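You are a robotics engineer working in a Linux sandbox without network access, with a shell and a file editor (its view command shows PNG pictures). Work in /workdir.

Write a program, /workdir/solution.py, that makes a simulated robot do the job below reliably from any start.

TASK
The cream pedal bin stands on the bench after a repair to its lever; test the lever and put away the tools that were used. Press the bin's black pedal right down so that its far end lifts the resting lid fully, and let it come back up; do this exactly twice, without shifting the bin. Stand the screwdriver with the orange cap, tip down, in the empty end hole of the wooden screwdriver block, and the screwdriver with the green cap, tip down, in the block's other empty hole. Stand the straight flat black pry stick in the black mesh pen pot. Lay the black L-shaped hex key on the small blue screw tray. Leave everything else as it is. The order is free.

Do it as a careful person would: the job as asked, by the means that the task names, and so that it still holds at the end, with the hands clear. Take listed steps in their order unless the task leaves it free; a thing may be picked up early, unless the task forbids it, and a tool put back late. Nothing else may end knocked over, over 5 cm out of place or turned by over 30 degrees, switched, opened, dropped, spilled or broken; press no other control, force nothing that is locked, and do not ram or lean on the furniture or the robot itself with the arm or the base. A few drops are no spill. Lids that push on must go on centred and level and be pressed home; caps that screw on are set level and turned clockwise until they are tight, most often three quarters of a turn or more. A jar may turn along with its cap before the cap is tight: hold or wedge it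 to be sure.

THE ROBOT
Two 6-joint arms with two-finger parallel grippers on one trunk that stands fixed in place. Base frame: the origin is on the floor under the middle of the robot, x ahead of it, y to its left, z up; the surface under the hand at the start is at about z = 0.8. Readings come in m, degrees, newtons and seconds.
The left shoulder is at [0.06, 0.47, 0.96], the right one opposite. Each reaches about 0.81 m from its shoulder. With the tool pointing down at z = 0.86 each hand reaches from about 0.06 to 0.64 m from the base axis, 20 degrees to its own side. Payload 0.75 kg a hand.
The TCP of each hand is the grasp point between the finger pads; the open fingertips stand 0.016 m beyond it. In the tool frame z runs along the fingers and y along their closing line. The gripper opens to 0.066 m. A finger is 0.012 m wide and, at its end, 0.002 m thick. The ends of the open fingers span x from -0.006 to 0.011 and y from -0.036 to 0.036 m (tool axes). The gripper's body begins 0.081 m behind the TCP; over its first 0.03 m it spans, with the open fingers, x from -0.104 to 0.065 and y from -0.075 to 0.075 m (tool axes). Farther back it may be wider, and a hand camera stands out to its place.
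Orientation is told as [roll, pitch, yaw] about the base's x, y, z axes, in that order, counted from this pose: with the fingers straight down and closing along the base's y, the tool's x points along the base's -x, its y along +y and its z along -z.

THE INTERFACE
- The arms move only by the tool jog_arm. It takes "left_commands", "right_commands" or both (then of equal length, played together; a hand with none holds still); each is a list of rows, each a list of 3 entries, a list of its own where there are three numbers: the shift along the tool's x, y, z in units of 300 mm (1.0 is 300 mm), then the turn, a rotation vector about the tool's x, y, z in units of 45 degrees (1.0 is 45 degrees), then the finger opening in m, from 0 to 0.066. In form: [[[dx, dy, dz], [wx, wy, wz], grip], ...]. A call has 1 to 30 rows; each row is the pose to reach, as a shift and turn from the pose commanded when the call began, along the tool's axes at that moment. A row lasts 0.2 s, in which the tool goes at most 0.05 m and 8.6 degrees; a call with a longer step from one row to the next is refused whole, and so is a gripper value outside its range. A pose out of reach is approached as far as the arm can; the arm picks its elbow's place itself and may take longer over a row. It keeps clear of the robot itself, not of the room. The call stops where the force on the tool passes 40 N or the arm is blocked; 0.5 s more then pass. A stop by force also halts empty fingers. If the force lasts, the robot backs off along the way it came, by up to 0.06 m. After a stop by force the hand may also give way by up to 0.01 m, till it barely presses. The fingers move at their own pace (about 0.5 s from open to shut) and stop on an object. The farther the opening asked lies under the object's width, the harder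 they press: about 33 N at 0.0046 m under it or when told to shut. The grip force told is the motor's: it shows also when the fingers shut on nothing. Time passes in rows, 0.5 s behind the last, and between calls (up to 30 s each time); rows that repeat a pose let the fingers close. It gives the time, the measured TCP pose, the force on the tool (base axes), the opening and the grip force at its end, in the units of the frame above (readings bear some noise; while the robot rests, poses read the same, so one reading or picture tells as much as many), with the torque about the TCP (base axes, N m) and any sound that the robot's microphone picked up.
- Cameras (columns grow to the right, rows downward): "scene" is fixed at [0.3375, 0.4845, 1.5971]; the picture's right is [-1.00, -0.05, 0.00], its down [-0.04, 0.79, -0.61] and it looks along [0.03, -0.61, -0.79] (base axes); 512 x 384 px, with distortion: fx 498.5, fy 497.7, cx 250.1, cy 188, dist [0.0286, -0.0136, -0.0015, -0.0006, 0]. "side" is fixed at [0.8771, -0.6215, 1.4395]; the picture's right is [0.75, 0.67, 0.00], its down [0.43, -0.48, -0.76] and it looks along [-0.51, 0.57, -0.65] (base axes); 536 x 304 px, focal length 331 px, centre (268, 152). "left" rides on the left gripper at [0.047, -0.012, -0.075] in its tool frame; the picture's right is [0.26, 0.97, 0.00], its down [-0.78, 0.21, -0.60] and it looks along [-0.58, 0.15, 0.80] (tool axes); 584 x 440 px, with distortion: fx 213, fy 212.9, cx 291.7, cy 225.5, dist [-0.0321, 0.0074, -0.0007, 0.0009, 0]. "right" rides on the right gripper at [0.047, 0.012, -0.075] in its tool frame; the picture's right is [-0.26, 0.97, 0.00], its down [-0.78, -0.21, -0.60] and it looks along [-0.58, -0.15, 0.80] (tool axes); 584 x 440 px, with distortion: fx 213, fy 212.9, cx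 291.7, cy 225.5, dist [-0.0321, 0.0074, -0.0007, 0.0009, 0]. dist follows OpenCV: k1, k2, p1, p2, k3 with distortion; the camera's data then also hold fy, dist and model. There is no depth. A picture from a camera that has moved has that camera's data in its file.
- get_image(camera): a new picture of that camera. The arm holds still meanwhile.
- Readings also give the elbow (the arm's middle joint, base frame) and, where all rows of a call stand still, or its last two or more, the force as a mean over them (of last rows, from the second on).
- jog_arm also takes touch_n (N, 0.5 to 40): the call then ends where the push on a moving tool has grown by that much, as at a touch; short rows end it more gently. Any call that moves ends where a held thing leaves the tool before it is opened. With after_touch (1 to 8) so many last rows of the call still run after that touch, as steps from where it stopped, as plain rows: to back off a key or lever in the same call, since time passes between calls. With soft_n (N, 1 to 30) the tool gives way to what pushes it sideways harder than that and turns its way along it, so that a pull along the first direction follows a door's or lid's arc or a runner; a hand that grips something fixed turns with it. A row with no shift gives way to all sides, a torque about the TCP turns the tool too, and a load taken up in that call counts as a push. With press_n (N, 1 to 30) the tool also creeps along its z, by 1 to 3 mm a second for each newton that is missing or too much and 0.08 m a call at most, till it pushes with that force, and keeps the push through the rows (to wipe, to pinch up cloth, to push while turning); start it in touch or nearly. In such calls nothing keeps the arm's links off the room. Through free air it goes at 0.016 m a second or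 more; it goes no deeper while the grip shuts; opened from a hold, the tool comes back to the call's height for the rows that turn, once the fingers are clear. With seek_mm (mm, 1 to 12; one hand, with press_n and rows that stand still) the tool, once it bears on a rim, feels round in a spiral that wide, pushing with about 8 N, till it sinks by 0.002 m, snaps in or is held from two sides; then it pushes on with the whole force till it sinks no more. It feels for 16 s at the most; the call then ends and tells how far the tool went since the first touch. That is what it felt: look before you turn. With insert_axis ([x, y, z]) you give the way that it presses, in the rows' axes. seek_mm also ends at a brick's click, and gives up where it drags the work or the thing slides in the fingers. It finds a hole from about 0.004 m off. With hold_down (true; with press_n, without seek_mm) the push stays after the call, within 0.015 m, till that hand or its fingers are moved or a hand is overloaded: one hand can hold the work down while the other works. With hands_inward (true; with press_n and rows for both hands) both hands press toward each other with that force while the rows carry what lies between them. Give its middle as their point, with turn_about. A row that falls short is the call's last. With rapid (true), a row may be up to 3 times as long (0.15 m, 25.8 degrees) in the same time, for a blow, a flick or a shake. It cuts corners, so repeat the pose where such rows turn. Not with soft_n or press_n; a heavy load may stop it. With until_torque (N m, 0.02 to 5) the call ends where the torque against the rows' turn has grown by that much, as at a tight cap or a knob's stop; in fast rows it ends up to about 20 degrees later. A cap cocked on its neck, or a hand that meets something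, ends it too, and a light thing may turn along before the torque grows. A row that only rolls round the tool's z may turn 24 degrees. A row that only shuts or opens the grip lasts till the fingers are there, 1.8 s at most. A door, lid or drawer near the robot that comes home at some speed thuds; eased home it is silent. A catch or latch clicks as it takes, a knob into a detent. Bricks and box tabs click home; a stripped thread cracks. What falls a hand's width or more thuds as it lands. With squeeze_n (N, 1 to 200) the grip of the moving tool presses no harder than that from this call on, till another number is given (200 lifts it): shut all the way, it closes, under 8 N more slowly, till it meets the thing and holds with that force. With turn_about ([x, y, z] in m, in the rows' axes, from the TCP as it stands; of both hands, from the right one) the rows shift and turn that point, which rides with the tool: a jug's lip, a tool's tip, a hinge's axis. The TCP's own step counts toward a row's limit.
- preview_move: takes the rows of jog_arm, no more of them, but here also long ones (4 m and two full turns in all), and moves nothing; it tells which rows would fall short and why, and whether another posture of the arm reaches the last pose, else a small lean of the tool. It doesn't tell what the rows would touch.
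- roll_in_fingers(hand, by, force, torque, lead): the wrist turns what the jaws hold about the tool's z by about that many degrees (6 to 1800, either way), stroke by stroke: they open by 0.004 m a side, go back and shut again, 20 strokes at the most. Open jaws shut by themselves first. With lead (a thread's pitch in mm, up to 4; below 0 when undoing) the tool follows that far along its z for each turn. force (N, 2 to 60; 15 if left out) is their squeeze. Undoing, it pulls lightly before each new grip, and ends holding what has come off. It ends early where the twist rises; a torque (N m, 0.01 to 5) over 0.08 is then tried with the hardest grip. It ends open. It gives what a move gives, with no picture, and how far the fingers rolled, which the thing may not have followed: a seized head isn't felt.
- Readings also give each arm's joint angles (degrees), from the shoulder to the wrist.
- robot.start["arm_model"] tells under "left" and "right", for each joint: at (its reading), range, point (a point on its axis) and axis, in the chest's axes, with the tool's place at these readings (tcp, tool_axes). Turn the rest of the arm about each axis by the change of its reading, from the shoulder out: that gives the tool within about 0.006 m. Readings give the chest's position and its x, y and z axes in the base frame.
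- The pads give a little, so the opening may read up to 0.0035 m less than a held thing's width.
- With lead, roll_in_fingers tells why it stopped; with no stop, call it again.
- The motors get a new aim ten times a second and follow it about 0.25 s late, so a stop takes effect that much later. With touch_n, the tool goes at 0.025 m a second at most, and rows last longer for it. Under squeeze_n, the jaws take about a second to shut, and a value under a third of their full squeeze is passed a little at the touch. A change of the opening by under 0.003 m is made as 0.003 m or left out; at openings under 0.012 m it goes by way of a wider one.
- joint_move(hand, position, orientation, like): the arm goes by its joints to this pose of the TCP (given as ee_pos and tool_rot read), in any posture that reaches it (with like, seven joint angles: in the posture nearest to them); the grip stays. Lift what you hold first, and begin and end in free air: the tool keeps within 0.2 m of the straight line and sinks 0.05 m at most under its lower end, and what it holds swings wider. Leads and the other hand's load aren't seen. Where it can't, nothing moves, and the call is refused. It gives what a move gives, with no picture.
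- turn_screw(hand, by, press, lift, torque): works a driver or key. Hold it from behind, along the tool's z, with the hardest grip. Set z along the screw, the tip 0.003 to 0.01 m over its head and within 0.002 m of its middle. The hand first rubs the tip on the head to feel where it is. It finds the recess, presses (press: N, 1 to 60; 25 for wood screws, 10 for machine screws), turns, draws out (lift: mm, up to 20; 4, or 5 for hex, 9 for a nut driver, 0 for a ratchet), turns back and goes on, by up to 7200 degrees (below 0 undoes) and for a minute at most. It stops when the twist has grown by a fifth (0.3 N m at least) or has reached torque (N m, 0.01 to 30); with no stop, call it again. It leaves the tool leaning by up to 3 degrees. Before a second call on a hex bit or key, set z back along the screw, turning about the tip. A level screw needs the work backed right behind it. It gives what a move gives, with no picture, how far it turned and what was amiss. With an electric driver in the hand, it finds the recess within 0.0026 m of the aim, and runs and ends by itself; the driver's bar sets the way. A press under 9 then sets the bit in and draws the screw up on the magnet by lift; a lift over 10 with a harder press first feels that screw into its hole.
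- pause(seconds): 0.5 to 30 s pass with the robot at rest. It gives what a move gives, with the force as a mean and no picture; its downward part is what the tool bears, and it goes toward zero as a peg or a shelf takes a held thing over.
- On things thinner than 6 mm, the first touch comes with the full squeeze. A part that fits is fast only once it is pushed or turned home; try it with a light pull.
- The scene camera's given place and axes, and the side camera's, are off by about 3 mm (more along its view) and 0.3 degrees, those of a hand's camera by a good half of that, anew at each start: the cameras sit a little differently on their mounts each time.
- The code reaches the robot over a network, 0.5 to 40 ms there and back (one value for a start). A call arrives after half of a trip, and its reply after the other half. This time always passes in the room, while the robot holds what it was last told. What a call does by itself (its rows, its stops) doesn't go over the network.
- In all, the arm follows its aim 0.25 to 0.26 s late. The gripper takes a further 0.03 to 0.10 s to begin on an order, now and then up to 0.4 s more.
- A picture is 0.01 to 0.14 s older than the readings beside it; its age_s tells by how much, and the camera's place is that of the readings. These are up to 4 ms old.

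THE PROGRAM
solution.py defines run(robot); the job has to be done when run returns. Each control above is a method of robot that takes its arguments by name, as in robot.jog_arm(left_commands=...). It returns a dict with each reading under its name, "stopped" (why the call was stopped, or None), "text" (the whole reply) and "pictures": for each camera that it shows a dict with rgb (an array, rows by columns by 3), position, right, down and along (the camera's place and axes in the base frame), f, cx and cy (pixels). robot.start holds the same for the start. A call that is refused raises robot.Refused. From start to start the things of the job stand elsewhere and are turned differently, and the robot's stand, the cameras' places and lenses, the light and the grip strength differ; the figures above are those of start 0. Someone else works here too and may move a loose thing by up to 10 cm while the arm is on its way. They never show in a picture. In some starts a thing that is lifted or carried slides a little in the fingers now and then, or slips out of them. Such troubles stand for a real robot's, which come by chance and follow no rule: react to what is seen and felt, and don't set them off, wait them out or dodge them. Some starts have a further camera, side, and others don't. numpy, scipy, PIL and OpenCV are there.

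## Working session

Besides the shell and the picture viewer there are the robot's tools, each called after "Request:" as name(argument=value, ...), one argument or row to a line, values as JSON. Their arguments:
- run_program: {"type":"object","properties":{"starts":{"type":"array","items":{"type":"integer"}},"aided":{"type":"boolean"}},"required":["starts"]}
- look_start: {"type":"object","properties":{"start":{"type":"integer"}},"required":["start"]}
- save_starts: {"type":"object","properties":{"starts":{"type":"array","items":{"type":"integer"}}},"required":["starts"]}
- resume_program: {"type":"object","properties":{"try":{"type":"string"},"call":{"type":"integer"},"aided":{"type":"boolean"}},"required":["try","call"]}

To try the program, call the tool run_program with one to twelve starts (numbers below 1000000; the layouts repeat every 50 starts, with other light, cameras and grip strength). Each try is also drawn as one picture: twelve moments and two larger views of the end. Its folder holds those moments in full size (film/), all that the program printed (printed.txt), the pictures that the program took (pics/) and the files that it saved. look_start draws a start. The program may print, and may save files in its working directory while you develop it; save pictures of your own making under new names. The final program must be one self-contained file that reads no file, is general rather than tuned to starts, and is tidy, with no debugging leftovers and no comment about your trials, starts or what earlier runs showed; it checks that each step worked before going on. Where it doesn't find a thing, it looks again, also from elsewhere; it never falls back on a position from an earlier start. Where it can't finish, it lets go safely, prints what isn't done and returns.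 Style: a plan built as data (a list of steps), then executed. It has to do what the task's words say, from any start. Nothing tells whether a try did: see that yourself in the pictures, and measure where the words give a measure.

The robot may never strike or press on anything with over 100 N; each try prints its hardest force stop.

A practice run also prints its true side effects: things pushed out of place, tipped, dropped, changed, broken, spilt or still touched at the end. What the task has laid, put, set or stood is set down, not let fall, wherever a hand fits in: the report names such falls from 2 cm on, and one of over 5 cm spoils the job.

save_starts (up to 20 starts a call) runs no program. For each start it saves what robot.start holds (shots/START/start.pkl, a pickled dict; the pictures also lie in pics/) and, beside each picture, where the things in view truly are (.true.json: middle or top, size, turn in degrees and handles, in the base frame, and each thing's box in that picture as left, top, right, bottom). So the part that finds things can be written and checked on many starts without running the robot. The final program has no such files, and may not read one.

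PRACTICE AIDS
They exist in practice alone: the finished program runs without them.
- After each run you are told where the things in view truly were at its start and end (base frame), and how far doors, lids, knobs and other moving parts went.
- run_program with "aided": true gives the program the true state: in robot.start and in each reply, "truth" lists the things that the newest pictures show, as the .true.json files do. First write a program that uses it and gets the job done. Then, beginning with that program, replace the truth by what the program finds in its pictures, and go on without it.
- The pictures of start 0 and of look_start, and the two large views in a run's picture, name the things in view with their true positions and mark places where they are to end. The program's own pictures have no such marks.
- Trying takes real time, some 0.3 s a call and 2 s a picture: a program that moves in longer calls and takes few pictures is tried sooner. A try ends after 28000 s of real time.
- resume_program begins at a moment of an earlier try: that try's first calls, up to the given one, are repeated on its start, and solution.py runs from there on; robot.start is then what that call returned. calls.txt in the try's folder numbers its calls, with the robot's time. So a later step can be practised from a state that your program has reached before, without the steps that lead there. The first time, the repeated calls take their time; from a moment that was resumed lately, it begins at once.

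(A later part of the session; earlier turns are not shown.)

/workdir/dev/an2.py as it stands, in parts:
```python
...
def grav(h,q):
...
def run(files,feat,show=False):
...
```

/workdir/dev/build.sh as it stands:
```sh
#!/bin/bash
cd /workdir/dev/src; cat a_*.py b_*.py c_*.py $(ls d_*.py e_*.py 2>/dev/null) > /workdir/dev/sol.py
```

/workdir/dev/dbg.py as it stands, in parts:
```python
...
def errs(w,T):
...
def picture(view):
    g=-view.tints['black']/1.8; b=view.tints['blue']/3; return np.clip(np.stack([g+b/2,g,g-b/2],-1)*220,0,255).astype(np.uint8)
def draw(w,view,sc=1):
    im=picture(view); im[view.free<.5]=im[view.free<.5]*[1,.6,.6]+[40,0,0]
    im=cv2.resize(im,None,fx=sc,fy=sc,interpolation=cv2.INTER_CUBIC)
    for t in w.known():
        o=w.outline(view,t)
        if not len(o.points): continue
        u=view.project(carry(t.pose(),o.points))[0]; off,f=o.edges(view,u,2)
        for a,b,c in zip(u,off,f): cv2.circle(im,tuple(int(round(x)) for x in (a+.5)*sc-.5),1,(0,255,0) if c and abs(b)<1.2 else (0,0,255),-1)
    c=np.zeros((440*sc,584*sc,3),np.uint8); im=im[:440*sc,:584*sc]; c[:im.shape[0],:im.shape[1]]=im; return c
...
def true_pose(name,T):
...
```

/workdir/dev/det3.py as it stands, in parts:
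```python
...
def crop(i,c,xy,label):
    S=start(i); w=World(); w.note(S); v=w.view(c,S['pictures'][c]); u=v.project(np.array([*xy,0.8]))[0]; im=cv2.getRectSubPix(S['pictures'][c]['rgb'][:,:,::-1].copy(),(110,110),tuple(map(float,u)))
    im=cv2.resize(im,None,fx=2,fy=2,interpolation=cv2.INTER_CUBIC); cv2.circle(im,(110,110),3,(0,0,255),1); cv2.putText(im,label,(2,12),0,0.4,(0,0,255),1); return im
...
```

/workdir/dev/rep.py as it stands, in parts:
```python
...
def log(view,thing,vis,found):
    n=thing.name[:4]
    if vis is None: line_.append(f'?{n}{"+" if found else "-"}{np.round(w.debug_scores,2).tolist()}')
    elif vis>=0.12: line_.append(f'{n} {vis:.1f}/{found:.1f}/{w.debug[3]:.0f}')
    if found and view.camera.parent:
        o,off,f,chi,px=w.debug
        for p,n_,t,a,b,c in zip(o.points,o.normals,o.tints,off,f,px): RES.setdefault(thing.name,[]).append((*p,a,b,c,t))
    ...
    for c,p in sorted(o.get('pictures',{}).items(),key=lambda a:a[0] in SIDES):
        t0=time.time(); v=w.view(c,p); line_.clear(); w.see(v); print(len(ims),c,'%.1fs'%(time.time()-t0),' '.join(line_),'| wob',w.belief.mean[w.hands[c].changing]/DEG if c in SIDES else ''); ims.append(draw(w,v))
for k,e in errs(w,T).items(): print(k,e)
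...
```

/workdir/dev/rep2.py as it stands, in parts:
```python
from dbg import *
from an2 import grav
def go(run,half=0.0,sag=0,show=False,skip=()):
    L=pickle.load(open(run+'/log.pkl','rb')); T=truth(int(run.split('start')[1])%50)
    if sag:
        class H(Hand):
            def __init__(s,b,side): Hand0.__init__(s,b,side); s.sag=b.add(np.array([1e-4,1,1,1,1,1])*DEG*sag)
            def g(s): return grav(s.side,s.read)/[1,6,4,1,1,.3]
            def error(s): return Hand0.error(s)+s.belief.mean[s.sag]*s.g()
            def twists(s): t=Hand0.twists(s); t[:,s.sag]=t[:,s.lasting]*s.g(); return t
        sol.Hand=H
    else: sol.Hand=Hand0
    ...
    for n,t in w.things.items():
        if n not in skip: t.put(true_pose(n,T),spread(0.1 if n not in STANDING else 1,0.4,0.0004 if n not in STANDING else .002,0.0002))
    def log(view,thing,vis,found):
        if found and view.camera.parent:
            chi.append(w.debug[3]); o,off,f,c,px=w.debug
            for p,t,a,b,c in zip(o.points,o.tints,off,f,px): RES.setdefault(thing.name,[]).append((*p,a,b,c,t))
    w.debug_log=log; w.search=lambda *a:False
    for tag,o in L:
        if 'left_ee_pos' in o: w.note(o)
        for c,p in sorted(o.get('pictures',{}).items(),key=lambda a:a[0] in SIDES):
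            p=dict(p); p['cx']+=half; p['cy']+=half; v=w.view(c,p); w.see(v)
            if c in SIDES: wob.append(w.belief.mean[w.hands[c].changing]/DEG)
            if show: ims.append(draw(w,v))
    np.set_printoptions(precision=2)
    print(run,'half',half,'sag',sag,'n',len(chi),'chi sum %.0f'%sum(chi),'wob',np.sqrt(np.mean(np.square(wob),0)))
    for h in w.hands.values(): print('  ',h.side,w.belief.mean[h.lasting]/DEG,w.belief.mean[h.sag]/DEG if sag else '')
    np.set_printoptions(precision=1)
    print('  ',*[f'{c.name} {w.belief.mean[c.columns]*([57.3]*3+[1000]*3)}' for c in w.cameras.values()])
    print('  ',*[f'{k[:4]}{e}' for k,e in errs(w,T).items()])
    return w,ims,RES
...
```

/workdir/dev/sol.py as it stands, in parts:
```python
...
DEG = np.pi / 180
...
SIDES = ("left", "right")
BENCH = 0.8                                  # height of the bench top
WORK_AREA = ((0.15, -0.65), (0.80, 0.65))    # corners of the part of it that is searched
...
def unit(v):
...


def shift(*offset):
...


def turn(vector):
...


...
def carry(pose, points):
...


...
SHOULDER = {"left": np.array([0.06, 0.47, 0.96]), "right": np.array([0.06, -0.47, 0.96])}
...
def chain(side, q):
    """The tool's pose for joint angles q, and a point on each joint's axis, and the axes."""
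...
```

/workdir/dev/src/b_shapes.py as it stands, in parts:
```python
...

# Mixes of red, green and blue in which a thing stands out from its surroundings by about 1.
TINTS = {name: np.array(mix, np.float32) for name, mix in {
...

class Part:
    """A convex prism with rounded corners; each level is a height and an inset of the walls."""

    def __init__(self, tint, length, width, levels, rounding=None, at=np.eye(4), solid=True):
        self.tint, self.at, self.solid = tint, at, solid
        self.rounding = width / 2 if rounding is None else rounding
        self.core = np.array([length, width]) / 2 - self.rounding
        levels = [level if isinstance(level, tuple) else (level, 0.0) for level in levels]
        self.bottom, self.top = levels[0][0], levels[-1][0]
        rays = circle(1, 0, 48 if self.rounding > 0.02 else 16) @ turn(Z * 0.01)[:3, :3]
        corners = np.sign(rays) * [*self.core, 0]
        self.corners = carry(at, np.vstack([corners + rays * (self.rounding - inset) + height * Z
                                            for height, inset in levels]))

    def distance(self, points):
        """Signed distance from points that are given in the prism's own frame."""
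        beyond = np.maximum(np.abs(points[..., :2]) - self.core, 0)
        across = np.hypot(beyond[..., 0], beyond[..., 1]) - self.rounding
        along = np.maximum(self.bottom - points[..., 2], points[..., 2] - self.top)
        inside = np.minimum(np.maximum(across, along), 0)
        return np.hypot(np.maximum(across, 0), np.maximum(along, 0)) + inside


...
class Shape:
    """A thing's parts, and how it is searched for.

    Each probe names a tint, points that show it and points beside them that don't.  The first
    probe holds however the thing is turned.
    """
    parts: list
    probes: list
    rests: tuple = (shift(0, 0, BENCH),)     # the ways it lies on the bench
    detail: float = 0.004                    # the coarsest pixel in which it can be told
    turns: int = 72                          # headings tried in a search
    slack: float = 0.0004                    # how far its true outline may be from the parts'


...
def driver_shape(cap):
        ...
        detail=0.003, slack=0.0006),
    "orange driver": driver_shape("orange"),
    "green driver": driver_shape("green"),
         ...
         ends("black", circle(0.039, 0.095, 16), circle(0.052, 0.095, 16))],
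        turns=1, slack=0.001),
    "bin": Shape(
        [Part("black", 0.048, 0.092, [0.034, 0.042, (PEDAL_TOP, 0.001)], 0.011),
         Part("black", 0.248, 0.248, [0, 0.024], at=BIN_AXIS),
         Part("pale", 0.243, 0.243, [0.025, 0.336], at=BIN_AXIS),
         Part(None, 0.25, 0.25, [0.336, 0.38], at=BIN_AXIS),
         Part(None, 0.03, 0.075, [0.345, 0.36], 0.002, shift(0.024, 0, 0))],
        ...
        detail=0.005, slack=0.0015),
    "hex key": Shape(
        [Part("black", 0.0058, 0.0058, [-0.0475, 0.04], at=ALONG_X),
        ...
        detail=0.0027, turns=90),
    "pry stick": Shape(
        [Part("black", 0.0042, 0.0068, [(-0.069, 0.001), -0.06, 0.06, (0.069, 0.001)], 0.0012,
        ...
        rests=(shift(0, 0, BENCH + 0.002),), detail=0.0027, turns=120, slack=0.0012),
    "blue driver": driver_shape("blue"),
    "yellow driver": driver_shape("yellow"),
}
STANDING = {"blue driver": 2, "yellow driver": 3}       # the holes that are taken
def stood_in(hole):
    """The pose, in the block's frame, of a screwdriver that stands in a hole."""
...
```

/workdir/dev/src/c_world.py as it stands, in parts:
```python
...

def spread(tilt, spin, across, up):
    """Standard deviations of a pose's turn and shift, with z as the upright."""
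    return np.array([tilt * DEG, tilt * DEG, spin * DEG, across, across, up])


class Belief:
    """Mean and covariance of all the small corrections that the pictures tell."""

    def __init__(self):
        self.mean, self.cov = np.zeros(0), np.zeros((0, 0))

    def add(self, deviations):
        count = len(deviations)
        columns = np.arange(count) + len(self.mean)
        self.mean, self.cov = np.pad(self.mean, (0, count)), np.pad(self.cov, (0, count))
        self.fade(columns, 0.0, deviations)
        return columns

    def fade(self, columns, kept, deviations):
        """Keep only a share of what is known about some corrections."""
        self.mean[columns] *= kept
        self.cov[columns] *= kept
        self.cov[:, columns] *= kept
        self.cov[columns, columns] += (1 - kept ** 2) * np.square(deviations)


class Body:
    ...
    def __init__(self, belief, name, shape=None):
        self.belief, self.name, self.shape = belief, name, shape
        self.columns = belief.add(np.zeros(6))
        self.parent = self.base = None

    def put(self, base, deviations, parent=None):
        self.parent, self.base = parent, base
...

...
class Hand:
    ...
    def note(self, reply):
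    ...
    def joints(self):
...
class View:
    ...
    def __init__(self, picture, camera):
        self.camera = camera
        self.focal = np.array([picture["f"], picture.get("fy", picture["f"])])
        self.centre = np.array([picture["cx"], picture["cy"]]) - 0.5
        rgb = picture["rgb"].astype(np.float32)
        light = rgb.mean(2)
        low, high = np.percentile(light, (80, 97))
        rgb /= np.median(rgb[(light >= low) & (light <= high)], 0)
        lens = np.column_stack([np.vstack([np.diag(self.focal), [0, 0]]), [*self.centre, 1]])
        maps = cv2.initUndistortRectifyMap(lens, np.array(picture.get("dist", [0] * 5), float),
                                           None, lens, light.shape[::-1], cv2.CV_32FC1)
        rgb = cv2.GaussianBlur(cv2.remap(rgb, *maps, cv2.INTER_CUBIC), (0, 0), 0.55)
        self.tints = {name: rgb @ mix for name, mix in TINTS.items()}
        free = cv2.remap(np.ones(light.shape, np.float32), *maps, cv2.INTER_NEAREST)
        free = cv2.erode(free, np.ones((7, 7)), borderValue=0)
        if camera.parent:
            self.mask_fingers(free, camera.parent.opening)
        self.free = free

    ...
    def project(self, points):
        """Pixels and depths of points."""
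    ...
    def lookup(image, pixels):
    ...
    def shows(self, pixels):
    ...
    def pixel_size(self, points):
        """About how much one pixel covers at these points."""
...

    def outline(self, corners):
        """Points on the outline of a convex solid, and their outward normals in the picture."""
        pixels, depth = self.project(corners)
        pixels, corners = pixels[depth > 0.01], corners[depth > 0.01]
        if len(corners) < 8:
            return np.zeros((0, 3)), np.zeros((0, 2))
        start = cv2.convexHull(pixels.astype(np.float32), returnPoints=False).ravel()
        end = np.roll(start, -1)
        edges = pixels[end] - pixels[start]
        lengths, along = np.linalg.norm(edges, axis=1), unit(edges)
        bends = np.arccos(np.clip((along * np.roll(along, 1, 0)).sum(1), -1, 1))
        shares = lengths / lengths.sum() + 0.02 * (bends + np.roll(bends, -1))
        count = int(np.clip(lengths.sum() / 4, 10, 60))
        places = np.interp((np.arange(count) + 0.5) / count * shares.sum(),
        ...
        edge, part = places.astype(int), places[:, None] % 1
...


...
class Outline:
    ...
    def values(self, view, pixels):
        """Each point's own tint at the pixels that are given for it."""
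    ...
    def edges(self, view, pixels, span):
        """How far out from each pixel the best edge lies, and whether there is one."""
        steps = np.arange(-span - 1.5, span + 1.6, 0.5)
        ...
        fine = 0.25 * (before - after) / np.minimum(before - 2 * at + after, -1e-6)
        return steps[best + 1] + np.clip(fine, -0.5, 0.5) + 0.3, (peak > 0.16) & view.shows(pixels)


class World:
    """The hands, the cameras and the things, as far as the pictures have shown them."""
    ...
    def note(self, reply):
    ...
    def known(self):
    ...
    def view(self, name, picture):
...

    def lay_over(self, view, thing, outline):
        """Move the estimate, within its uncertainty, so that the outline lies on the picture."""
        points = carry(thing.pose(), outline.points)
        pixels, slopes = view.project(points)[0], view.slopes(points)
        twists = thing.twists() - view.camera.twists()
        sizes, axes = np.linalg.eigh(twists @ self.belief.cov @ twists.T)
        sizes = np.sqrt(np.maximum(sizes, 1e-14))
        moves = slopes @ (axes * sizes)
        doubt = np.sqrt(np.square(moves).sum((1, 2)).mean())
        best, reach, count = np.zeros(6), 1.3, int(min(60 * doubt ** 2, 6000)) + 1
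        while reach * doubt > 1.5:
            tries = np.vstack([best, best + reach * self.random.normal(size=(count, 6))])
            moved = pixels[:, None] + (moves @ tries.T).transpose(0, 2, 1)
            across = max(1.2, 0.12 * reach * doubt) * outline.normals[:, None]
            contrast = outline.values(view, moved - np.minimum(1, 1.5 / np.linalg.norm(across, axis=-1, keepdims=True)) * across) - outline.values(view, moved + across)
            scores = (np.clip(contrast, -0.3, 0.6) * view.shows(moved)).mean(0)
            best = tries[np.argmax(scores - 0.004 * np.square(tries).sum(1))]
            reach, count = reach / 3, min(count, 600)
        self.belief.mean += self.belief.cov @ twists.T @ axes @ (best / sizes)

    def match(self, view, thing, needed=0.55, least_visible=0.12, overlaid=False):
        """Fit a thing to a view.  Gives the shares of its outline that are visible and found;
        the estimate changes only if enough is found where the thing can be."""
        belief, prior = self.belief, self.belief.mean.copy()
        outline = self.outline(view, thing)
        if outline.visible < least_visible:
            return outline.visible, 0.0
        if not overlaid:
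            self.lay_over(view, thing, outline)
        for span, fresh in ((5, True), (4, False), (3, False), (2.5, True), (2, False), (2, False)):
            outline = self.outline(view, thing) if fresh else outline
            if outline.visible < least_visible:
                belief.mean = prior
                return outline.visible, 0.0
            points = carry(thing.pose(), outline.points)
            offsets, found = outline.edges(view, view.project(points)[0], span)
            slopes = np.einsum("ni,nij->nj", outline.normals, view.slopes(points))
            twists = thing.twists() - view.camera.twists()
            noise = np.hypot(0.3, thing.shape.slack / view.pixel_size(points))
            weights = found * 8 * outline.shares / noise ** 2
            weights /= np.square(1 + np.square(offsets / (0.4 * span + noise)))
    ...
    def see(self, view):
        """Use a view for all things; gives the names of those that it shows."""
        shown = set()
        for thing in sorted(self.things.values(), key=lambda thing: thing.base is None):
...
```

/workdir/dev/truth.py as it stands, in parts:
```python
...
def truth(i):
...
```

View /workdir/dev/s0.png

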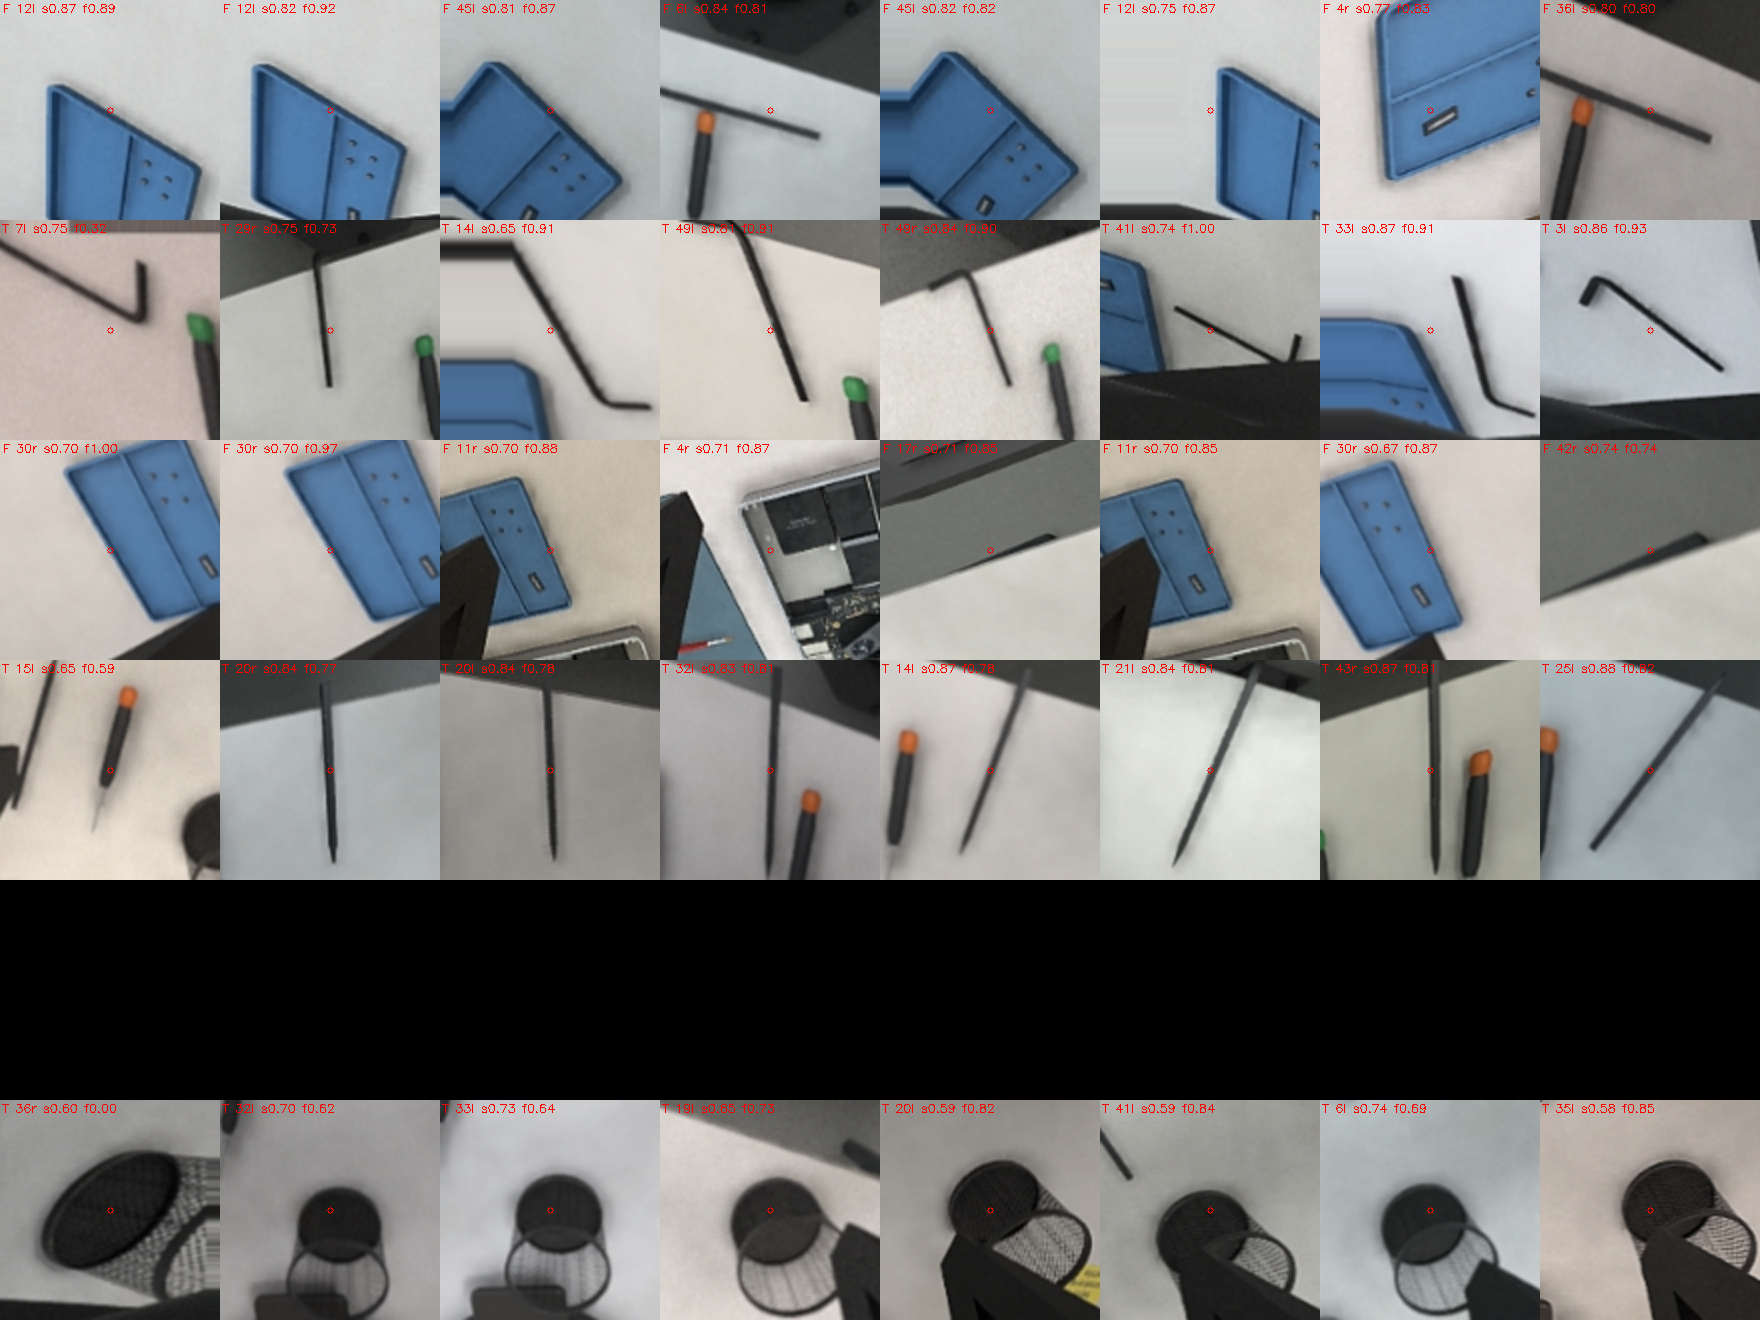

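```bash
cd /workdir/dev/src; python - <<'E'
s=open('b_shapes.py').read()
def rep(a,b):
    global s
    assert a in s,a; s=s.replace(a,b)
a=s.index('# Mixes of red'); b=s.index('class Part')
s=s[:a]+'''# Measures of red, green and blue that are about 1 on a thing and about 0 on the white bench.
TINTS = {
    "black": lambda r, g, b: 1.35 - 1.5 * np.maximum(np.maximum(r, g), b),
    "pale": lambda r, g, b: r + g - 1.1,
    "hole": lambda r, g, b: 2.2 - 2.5 * r - g,
    "blue": lambda r, g, b: 3 * (b - r),
    "wood": lambda r, g, b: 2.6 * (r - b),
    "cream": lambda r, g, b: 6 * r + 3 * g - 9 * b,
    "yellow": lambda r, g, b: r + g - 2 * b,
    "green": lambda r, g, b: 4 * (g - np.maximum(r, b)),
    "orange": lambda r, g, b: 2.5 * (r - g),
}


'''+s[b:]
rep('0.248, 0.248, [0, 0.024]','0.246, 0.246, [0, 0.025]'); rep('0.243, 0.243, [0.025, 0.336]','0.244, 0.244, [0.026, 0.337]'); rep('[0.336, 0.38]','[0.337, 0.38]'); rep('0.048, 0.092,','0.048, 0.094,')
a=s.index('    "hex key": Shape('); b=s.index('    "pry stick": Shape('); c=s.index('    "blue driver"')
s=s[:a]+s[b:c]+s[a:b]+s[c:]
rep('''    "blue driver": driver_shape("blue"),
    "yellow driver": driver_shape("yellow"),
''','')
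rep('''    "orange driver": driver_shape("orange"),''','''    "blue driver": driver_shape("blue"),
    "yellow driver": driver_shape("yellow"),
    "orange driver": driver_shape("orange"),''')
open('b_shapes.py','w').write(s)
s=open('c_world.py').read()
rep('self.tints = {name: rgb @ mix for name, mix in TINTS.items()}','self.tints = {name: tint(*cv2.split(rgb)) for name, tint in TINTS.items()}')
rep('''        self.parent = self.base = None
''','''        self.parent = self.base = None
        self.likeness = 0.0      # how well its probes fitted where it was found
''')
rep('''        """How far out from each pixel the best edge lies, and whether there is one."""''','''        """How far out from each pixel the best edge lies, whether there is one, and whether
        none can show because the background has the same tint."""''')
rep('''        return steps[best + 1] + np.clip(fine, -0.5, 0.5) + 0.3, (peak > 0.16) & view.shows(pixels)''','''        found = (peak > 0.15) & view.shows(pixels)
        merged = (profile[:, 2:-2].min(1) > 0.55) | ~view.shows(pixels)
        return steps[best + 1] + np.clip(fine, -0.5, 0.5) + EDGE_BIAS, found, merged & ~found''')
rep('def spread(','EDGE_BIAS = 0.3      # pixels by which blur moves an edge into the darker thing\n\n\ndef spread(')
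a=s.index('    def lay_over'); s=s[:a]+'''    def lay_over(self, view, thing, outline):
        """Move the estimate, within its uncertainty, so that the outline lies on the picture."""
        points = carry(thing.pose(), outline.points)
        twists = thing.twists() - view.camera.twists()
        sizes, axes = np.linalg.eigh(twists @ self.belief.cov @ twists.T)
        sizes = np.sqrt(np.maximum(sizes, 1e-14))
        pixels, moves = view.project(points)[0], view.slopes(points) @ (axes * sizes)
        doubt = np.sqrt(np.square(moves).sum((1, 2)).mean())
        best, reach, count = np.zeros(6), 1.3, int(min(100 * doubt ** 2, 8000))
        normals = outline.normals[:, None]
        while reach * doubt > 1.5:
            tries = np.vstack([best, best + reach * self.random.normal(size=(count, 6))])
            moved = pixels[:, None] + (moves @ tries.T).transpose(0, 2, 1)
            contrast = (outline.values(view, moved - 1.3 * normals)
                        - outline.values(view, moved + (1.5 + 0.1 * reach * doubt) * normals))
            scores = (np.clip(contrast, -0.3, 0.6) * view.shows(moved)).mean(0)
            best = tries[np.argmax(scores - 0.004 * np.square(tries).sum(1))]
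            reach, count = reach / 3, min(count, 600)
        self.belief.mean += self.belief.cov @ twists.T @ axes @ (best / sizes)

    def match(self, view, thing, least_visible=0.12, overlaid=False):
        """Fit a thing to a view, and keep the fit if the edges agree and the thing can be there.

        Gives whether it was kept, and the share of the thing's outline that could be judged.
        """
        belief, prior = self.belief, self.belief.mean.copy()
        outline = self.outline(view, thing)
        visible = outline.visible
        if visible >= least_visible and not overlaid:
            self.lay_over(view, thing, outline)
        for span, anew in ((5, True), (4, False), (3, False), (2.5, True), (2, False), (2, False)):
            if anew and outline.visible >= least_visible:
                outline = self.outline(view, thing)
            if outline.visible < least_visible:
                belief.mean = prior
                return False, visible
            points = carry(thing.pose(), outline.points)
            offsets, found, merged = outline.edges(view, view.project(points)[0], span)
            slopes = np.einsum("ni,nij->nj", outline.normals, view.slopes(points))
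            twists = thing.twists() - view.camera.twists()
            noise = np.hypot(0.35, thing.shape.slack / view.pixel_size(points))
            weights = found * 8 * outline.shares / noise ** 2
            weights /= np.square(1 + np.square(offsets / (0.4 * span + noise)))
            sureness = slopes.T @ (weights[:, None] * slopes)
            doubt = twists @ belief.cov @ twists.T
            gain = np.linalg.inv(np.eye(6) + sureness @ doubt)
            pull = gain @ slopes.T @ (weights * (offsets + slopes @ twists @ (belief.mean - prior)))
            belief.mean = prior + belief.cov @ twists.T @ pull
        visible = outline.visible * np.mean(~merged)
        agreeing = np.sum(found & (np.abs(offsets) < 0.7 + noise)) / max(np.sum(~merged), 1)
        self.debug = (outline, offsets, found, pull @ doubt @ pull, view.pixel_size(points), agreeing)  # DEBUG
        if visible < least_visible or agreeing < 0.7 or pull @ doubt @ pull > 25:
            belief.mean = prior
            return False, visible
        belief.cov -= belief.cov @ twists.T @ gain @ sureness @ twists @ belief.cov
        belief.cov = (belief.cov + belief.cov.T) / 2
        return True, visible

    def candidates(self, view, thing):
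        """The few poses on the bench at which a thing's probes fit a view best, with scores."""
        shape = thing.shape
        step = 0.0025 if shape.detail <= 0.003 else 0.004
        grid = np.mgrid[tuple(slice(*ends, step) for ends in zip(*WORK_AREA))].reshape(2, -1).T
        points = np.column_stack([grid, np.full(len(grid), BENCH)])
        points = points[(view.pixel_size(points) < shape.detail)
                        & view.shows(view.project(points)[0])]
        places = points[:, 0] + 1j * points[:, 1]
        scores = view.probe(shape.probes[0], places, np.ones(len(places)), shape.rests[0])
        best = np.argsort(-scores)[:min(4000, np.sum(scores > 0.35))]
        for other in self.known():
            if other is not thing:
                best = best[other.distance(points[best] + 0.003 * Z) > 0.002]
        rated = []
        for rest in shape.rests:
            at = np.repeat(places[best], shape.turns)
            turns = np.tile(np.exp(2j * np.pi * np.arange(shape.turns) / shape.turns), len(best))
            total = np.zeros(len(at))
            for probe in shape.probes[1:]:
                scores = view.probe(probe, at, turns, rest)
                total += scores / (len(shape.probes) - 1)
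                at, turns, total = at[scores > 0.25], turns[scores > 0.25], total[scores > 0.25]
            rated += [(total[k], shift(at[k].real, at[k].imag, 0) @ turn(Z * np.angle(turns[k])) @ rest)
                      for k in np.argsort(-total)[:100] if total[k] > shape.likeness]
        chosen = []
        for score, pose in sorted(rated, key=lambda pair: -pair[0]):
            if all(np.abs((pose - other) * [1, 1, 1, 15]).max() > 0.3 for _, other in chosen):
                chosen.append((score, pose))
        return chosen[:3]

    def search(self, view, thing):
        """Look for a thing anywhere on the bench, where it fits better than it has so far."""
        before = self.belief.mean.copy(), self.belief.cov.copy(), thing.parent, thing.base
        for score, pose in self.candidates(view, thing):
            if score > thing.likeness:
                thing.put(pose, spread(0.2, 15, 0.05, 0.0003))
                if self.match(view, thing, 0.4, overlaid=True)[0]:
                    thing.likeness = score
                    return True
        self.belief.mean, self.belief.cov, thing.parent, thing.base = before
        return False

    def see(self, view):
        """Use a view for all things; gives the names of those that it shows."""
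        shown, missed = set(), set()
        for thing in self.known():
            found, visible = self.match(view, thing)
            self.debug_log(view, thing, visible, found)  # DEBUG
            if found:
                shown.add(thing.name)
            elif visible > 0.5 and view.pixel_size(thing.pose()[:3, 3]) < thing.shape.detail:
                thing.likeness = 0.0
        for name, thing in self.things.items():
            if name in STANDING and thing.base is None and "block" in shown:
                thing.put(stood_in(STANDING[name]), STOOD, self.things["block"])
            elif name not in STANDING and not thing.parent and thing.likeness < 0.85:
                if self.search(view, thing):
                    shown.add(name)
                self.debug_log(view, thing, None, name in shown)  # DEBUG
        return shown

'''
rep('''    def outline(self, corners):''','''    def probe(self, probe, places, turns, rest):
        """How well a probe fits at places and turns on the bench, both as complex numbers."""
        tint, *sides = probe
        pixels = []
        for side in np.broadcast_arrays(*sides):
            side = carry(rest, side)
            flat = places[:, None] + turns[:, None] * (side[:, 0] + 1j * side[:, 1])
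            points = np.stack(np.broadcast_arrays(flat.real, flat.imag, side[:, 2]), -1)
            pixels.append(self.project(points)[0])
        inside, outside = (self.lookup(self.tints[tint], side) for side in pixels)
        undecided = ~self.shows(pixels[0]) | ~self.shows(pixels[1])
        if tint == "black":
            undecided |= np.minimum(inside, outside) > 0.6
        return np.where(undecided, 0.3, np.clip((inside - outside) / 0.6, 0, 1)).mean(1)

    def outline(self, corners):''')
rep('''class Belief:''','''STOOD = spread(1, 0.1, 0.002, 0.0005)     # how a screwdriver stands in its hole


class Belief:''')
rep('shown, missed = set(), set()','shown = set()')
open('c_world.py','w').write(s)
s=open('b_shapes.py').read()
rep('''    slack: float''','''    likeness: float = 0.72                   # the least score of its probes that counts
    slack: float''')
rep('turns=1, slack=0.001','turns=1, likeness=0.6, slack=0.001')
open('b_shapes.py','w').write(s)
E
../build.sh; cd /workdir; python - <<'E'
s=open('dev/dbg.py').read()
s=s.replace("g=-view.tints['black']/1.8; b=view.tints['blue']/3; return np.clip(np.stack([g+b/2,g,g-b/2],-1)*220,0,255).astype(np.uint8)","s=view.tints['pale']+1.1; d=view.tints['orange']/2.5; r=(s+d)/2; return np.clip(np.stack([r+view.tints['blue']/3,(s-d)/2,r],-1)*220,0,255).astype(np.uint8)").replace("im[view.free<.5]*[1,.6,.6]+[40,0,0]","im[view.free<.5]*[.8,.6,.6]+[40,0,0]").replace("off,f=o.edges(view,u,2)","off,f,m=o.edges(view,u,2)")
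open('dev/dbg.py','w').write(s)
s=open('dev/rep.py').read()
s=s.replace("{np.round(w.debug_scores,2).tolist()}","{thing.likeness:.2f}").replace("{vis:.1f}/{found:.1f}/{w.debug[3]:.0f}","{vis:.1f}/{w.debug[5]:.1f}/{w.debug[3]:.0f}{\"\" if found else \"!!\"}").replace("o,off,f,chi,px=w.debug","o,off,f,chi,px,_=w.debug").replace("        t0=time.time();","        if c not in SIDES and os.environ.get('NOFIX'): continue\n        t0=time.time();").replace("from dbg import *","from dbg import *; import os")
open('dev/rep.py','w').write(s)
s=open('dev/rep2.py').read().replace("o,off,f,c,px=w.debug","o,off,f,c,px,_=w.debug"); open('dev/rep2.py','w').write(s)
E
python dev/rep.py runs/006_start0 | cut -c1-230 | (head -6; tail -16); NOFIX=1 python dev/rep.py runs/006_start0 | cut -c1-230| (head -6; tail -14);  python dev/rep.py runs/005_start0 | tail -16;  NOFIX=1 python dev/rep.py runs/005_start0 | tail -14
```

```text
0 scene 5.8s ?scre+0.84 ?bloc+0.99 ?oran+1.00 ?gree+1.00 ?pen +0.76 ?bin+1.00 ?pry +0.99 ?hex -0.00 | wob 
1 side 2.0s scre 1.0/1.0/4 bloc 0.9/1.0/0 blue 0.9/1.0/1 yell 0.9/1.0/1 oran 0.8/0.9/2 gree 0.8/0.9/1 pen  0.7/0.9/1 bin 0.6/0.8/2 pry  1.0/1.0/0 ?scre+1.00 ?pen +0.76 ?hex +0.82 | wob 
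2 right 2.0s scre 0.6/1.0/1 bloc 1.0/1.0/0 blue 0.9/1.0/1 yell 0.9/1.0/0 oran 0.7/1.0/1 gree 0.9/1.0/2 pen  0.2/1.0/1 pry  0.8/1.0/0 hex  1.0/0.6/6!! ?pen +0.76 ?hex +0.99 | wob [-0.  0. -0. -0.  0. -0.]
3 left 0.7s oran 0.6/1.0/0 gree 0.7/1.0/2 pen  0.6/1.0/1 bin 0.5/0.9/3 pry  0.9/1.0/0 hex  1.0/1.0/2 ?pen +0.87 | wob [-0. -0.  0.  0. -0. -0.]
4 right 0.6s scre 0.6/1.0/1 bloc 0.9/1.0/1 blue 0.9/1.0/1 yell 0.9/1.0/1 oran 1.0/1.0/3 gree 1.0/1.0/0 pry  0.6/1.0/0 hex  1.0/1.0/4 | wob [-0.  0. -0. -0.  0.  0.]
5 right 0.1s scre 0.8/1.0/1 | wob [-0.   0.   0.  -0.1  0.1 -0. ]
.8 -2.6 -0.1]
pen pot [-6.  -2.3 -0.1]
bin [-5.7 -2.8  0.2]
pry stick [-4.1 -2.6 -0.2]
hex key [-7.8 -2.6  0.3]
left [-1.7 -0.5  0.6  2.8 -1.  -2.9] [0.2 0.4 0.5 0.2 0.3 0.4]
right [-0.2  0.1 -0.2 -0.3  2.8  0.2] [0.2 0.2 0.2 0.1 0.2 0.2]
scene [ 0.1 -0.1 -0.1 -2.5 -1.3 -0.1]
side [-0.   0.2 -0.  -5.6 -5.7  3.3]
right [ 0.1 -0.  -0.   1.5  0.8 -2.4]
left [-0.1  0.2 -0.  -0.2 -1.9 -0.9]
0 right 5.0s ?scre-0.00 ?bloc+0.98 ?oran-0.00 ?gree+1.00 ?pen -0.00 ?bin-0.00 ?pry +0.87 ?hex +1.00 | wob [-0. -0. -0. -0.  0. -0.]
1 left 1.4s gree 0.7/1.0/0 pry  0.9/1.0/1 hex  1.0/1.0/3 ?scre-0.00 ?oran-0.00 ?pen +0.83 ?bin+1.00 | wob [ 0.  0. -0.  0. -0.  0.]
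2 right 0.7s bloc 0.9/1.0/0 blue 0.9/1.0/3 yell 0.9/1.0/2 gree 1.0/1.0/0 pry  0.6/1.0/0 hex  1.0/1.0/8 ?scre-0.00 ?oran-0.00 ?pen -0.83 | wob [-0.  0. -0. -0.  0.  0.]
3 right 0.5s ?scre-0.00 ?oran-0.00 ?pen -0.83 | wob [-0.  0. -0. -0.  0.  0.]
4 right 0.7s bloc 0.2/1.0/0 gree 0.9/0.9/1 pen  0.3/1.0/1 bin 0.1/1.0/0 pry  1.0/1.0/1 hex  0.4/1.0/1 ?scre-0.00 ?oran+0.77 ?pen +0.83 | wob [ 0.   0.   0.   0.  -0.  -0.1]
5 right 0.5s bloc 0.4/0.9/0 blue 0.2/1.0/0 yell 0.2/1.0/0 gree 0.4/0.9/0 hex  0.9/1.0/0 ?scre-0.00 ?oran-0.77 ?pen -0.83 | wob [ 0.  -0.   0.   0.1  0.1  0. ]
screw tray [-7.7 -5.3  1. ]
block [-5.  -5.5 -0.4]
blue driver [-5.3 -5.5  0.9]
yellow driver [-5.6 -5.5  0.9]
orange driver [-4.3 -3.2 -0.1]
green driver [-5.4 -3.6 -0.1]
pen pot [-2.9 -3.1  0.1]
bin [-3.3 -4.9  0.2]
pry stick [-1.5 -3.3 -0.3]
hex key [-6.8 -3.1  0.1]
left [-1.6 -0.1  0.3  2.8 -0.8 -2.5] [0.1 0.2 0.2 0.1 0.1 0.2]
right [-0.4  0.2 -0.4 -0.3  2.9  0.3] [0.1 0.1 0.2 0.1 0.1 0.2]
scene [ 0.1 -0.2 -0.4  0.4 -2.5 -0.9]
side [-0.   0.2 -0.3 -6.5 -9.5  3.1]
right [ 0.2 -0.1 -0.   1.7  1.  -2.5]
left [ 0.1  0.1 -0.  -1.6 -0.2 -0.5]
screw tray [-7.9 -6.7  0.8]
block [-4.8 -6.8 -0.4]
blue driver [-5.2 -6.7  1. ]
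yellow driver [-5.6 -6.7  1. ]
orange driver [-3.9 -4.1 -0.2]
green driver [-5.2 -4.5 -0.1]
pen pot [-2.  -3.9  0.1]
bin [-3.  -6.3  0.3]
pry stick [-1.1 -4.  -0.3]
hex key [-6.8 -3.8  0.2]
left [-1.6  0.   0.2  2.7 -0.9 -2.3] [0.1 0.2 0.2 0.1 0.1 0.2]
right [-0.5  0.1 -0.3 -0.2  2.8  0.4] [0.1 0.2 0.2 0.1 0.1 0.2]
right [ 0.2 -0.1 -0.   1.7  1.4 -2.6]
left [ 0.1  0.1 -0.  -1.6 -0.2 -0.3]
```

```bash
cd /workdir; cat > dev/rep4.py <<'E'
from dbg import *
from an2 import grav
Hand0=Hand
def go(run,ext,pin):
    L=pickle.load(open(run+'/log.pkl','rb')); T=truth(int(run.split('start')[1])%50)
    class H(Hand0):
        def __init__(s,b,side):
            Hand0.__init__(s,b,side); s.sag=b.add(np.array([1e-4,1,1,1,1,1])*DEG*(1.5 if 'g' in ext else 1e-4)); s.len=b.add(np.r_[[0.003 if 'b' in ext else 1e-7]*3,[0.003 if 'l' in ext else 1e-7]*3]); s.tilt=b.add([0.5*DEG if 't' in ext else 1e-7]*2)
        def g(s): return grav(s.side,s.read)/[1,6,4,1,1,.3]
        def error(s): return Hand0.error(s)+s.belief.mean[s.sag]*s.g()
        def dirs(s):
            t,P,A=chain(s.side,s.joints()); return np.array([X,Y,Z,unit(P[2]-P[1]),A[3],A[5]]).T
        def pose(s):
            sh=SHOULDER[s.side]; return shift(sh)@turn([*s.belief.mean[s.tilt],0])@shift(s.dirs()@s.belief.mean[s.len]-sh)@Hand0.pose(s)
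        def twists(s):
            t=Hand0.twists(s); t[:,s.sag]=t[:,s.lasting]*s.g(); t[3:,s.len]=s.dirs(); t[:3,s.tilt]=np.array([X,Y]).T; t[3:,s.tilt]=np.cross(SHOULDER[s.side],[X,Y]).T; return t
    sol.Hand=H; w=World(); chi=[]; wob=[]
    for n,t in w.things.items():
        k=1 if pin else 15; t.put(true_pose(n,T),spread(0.2 if n not in STANDING else 1,0.4*k,(0.0004 if n not in STANDING else .002)*k,0.0003))
    def log(view,thing,vis,found):
        if vis and found and view.camera.parent: chi.append(w.debug[3])
    w.debug_log=log; w.search=lambda *a:False
    for tag,o in L:
        if 'left_ee_pos' in o: w.note(o)
        for c,p in o.get('pictures',{}).items():
            if c in SIDES: w.see(w.view(c,p)); wob.append(w.belief.mean[w.hands[c].changing]/DEG)
    np.set_printoptions(precision=2); print(run,ext,pin,'n',len(chi),'chi sum %.0f'%sum(chi),'wob',np.sqrt(np.mean(np.square(wob),0))); np.set_printoptions(precision=1)
    for h in w.hands.values(): m=w.belief.mean; print('  ',h.side,m[h.lasting]/DEG,m[h.sag]/DEG,m[h.len]*1000,m[h.tilt]/DEG,m[w.cameras[h.side].columns[3:]]*1000)
    if not pin: print('  ',*[f'{k[:4]}{e}' for k,e in errs(w,T).items()])
for ext in('','g','b','l','t','gblt'):
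    for pin in(1,0): go('runs/005_start0',ext,pin)
E
python dev/rep4.py
```

```text
Still running in the background as job /tmp/bash_jobs.1000/c63bd3efa35a (pid 2385).
```

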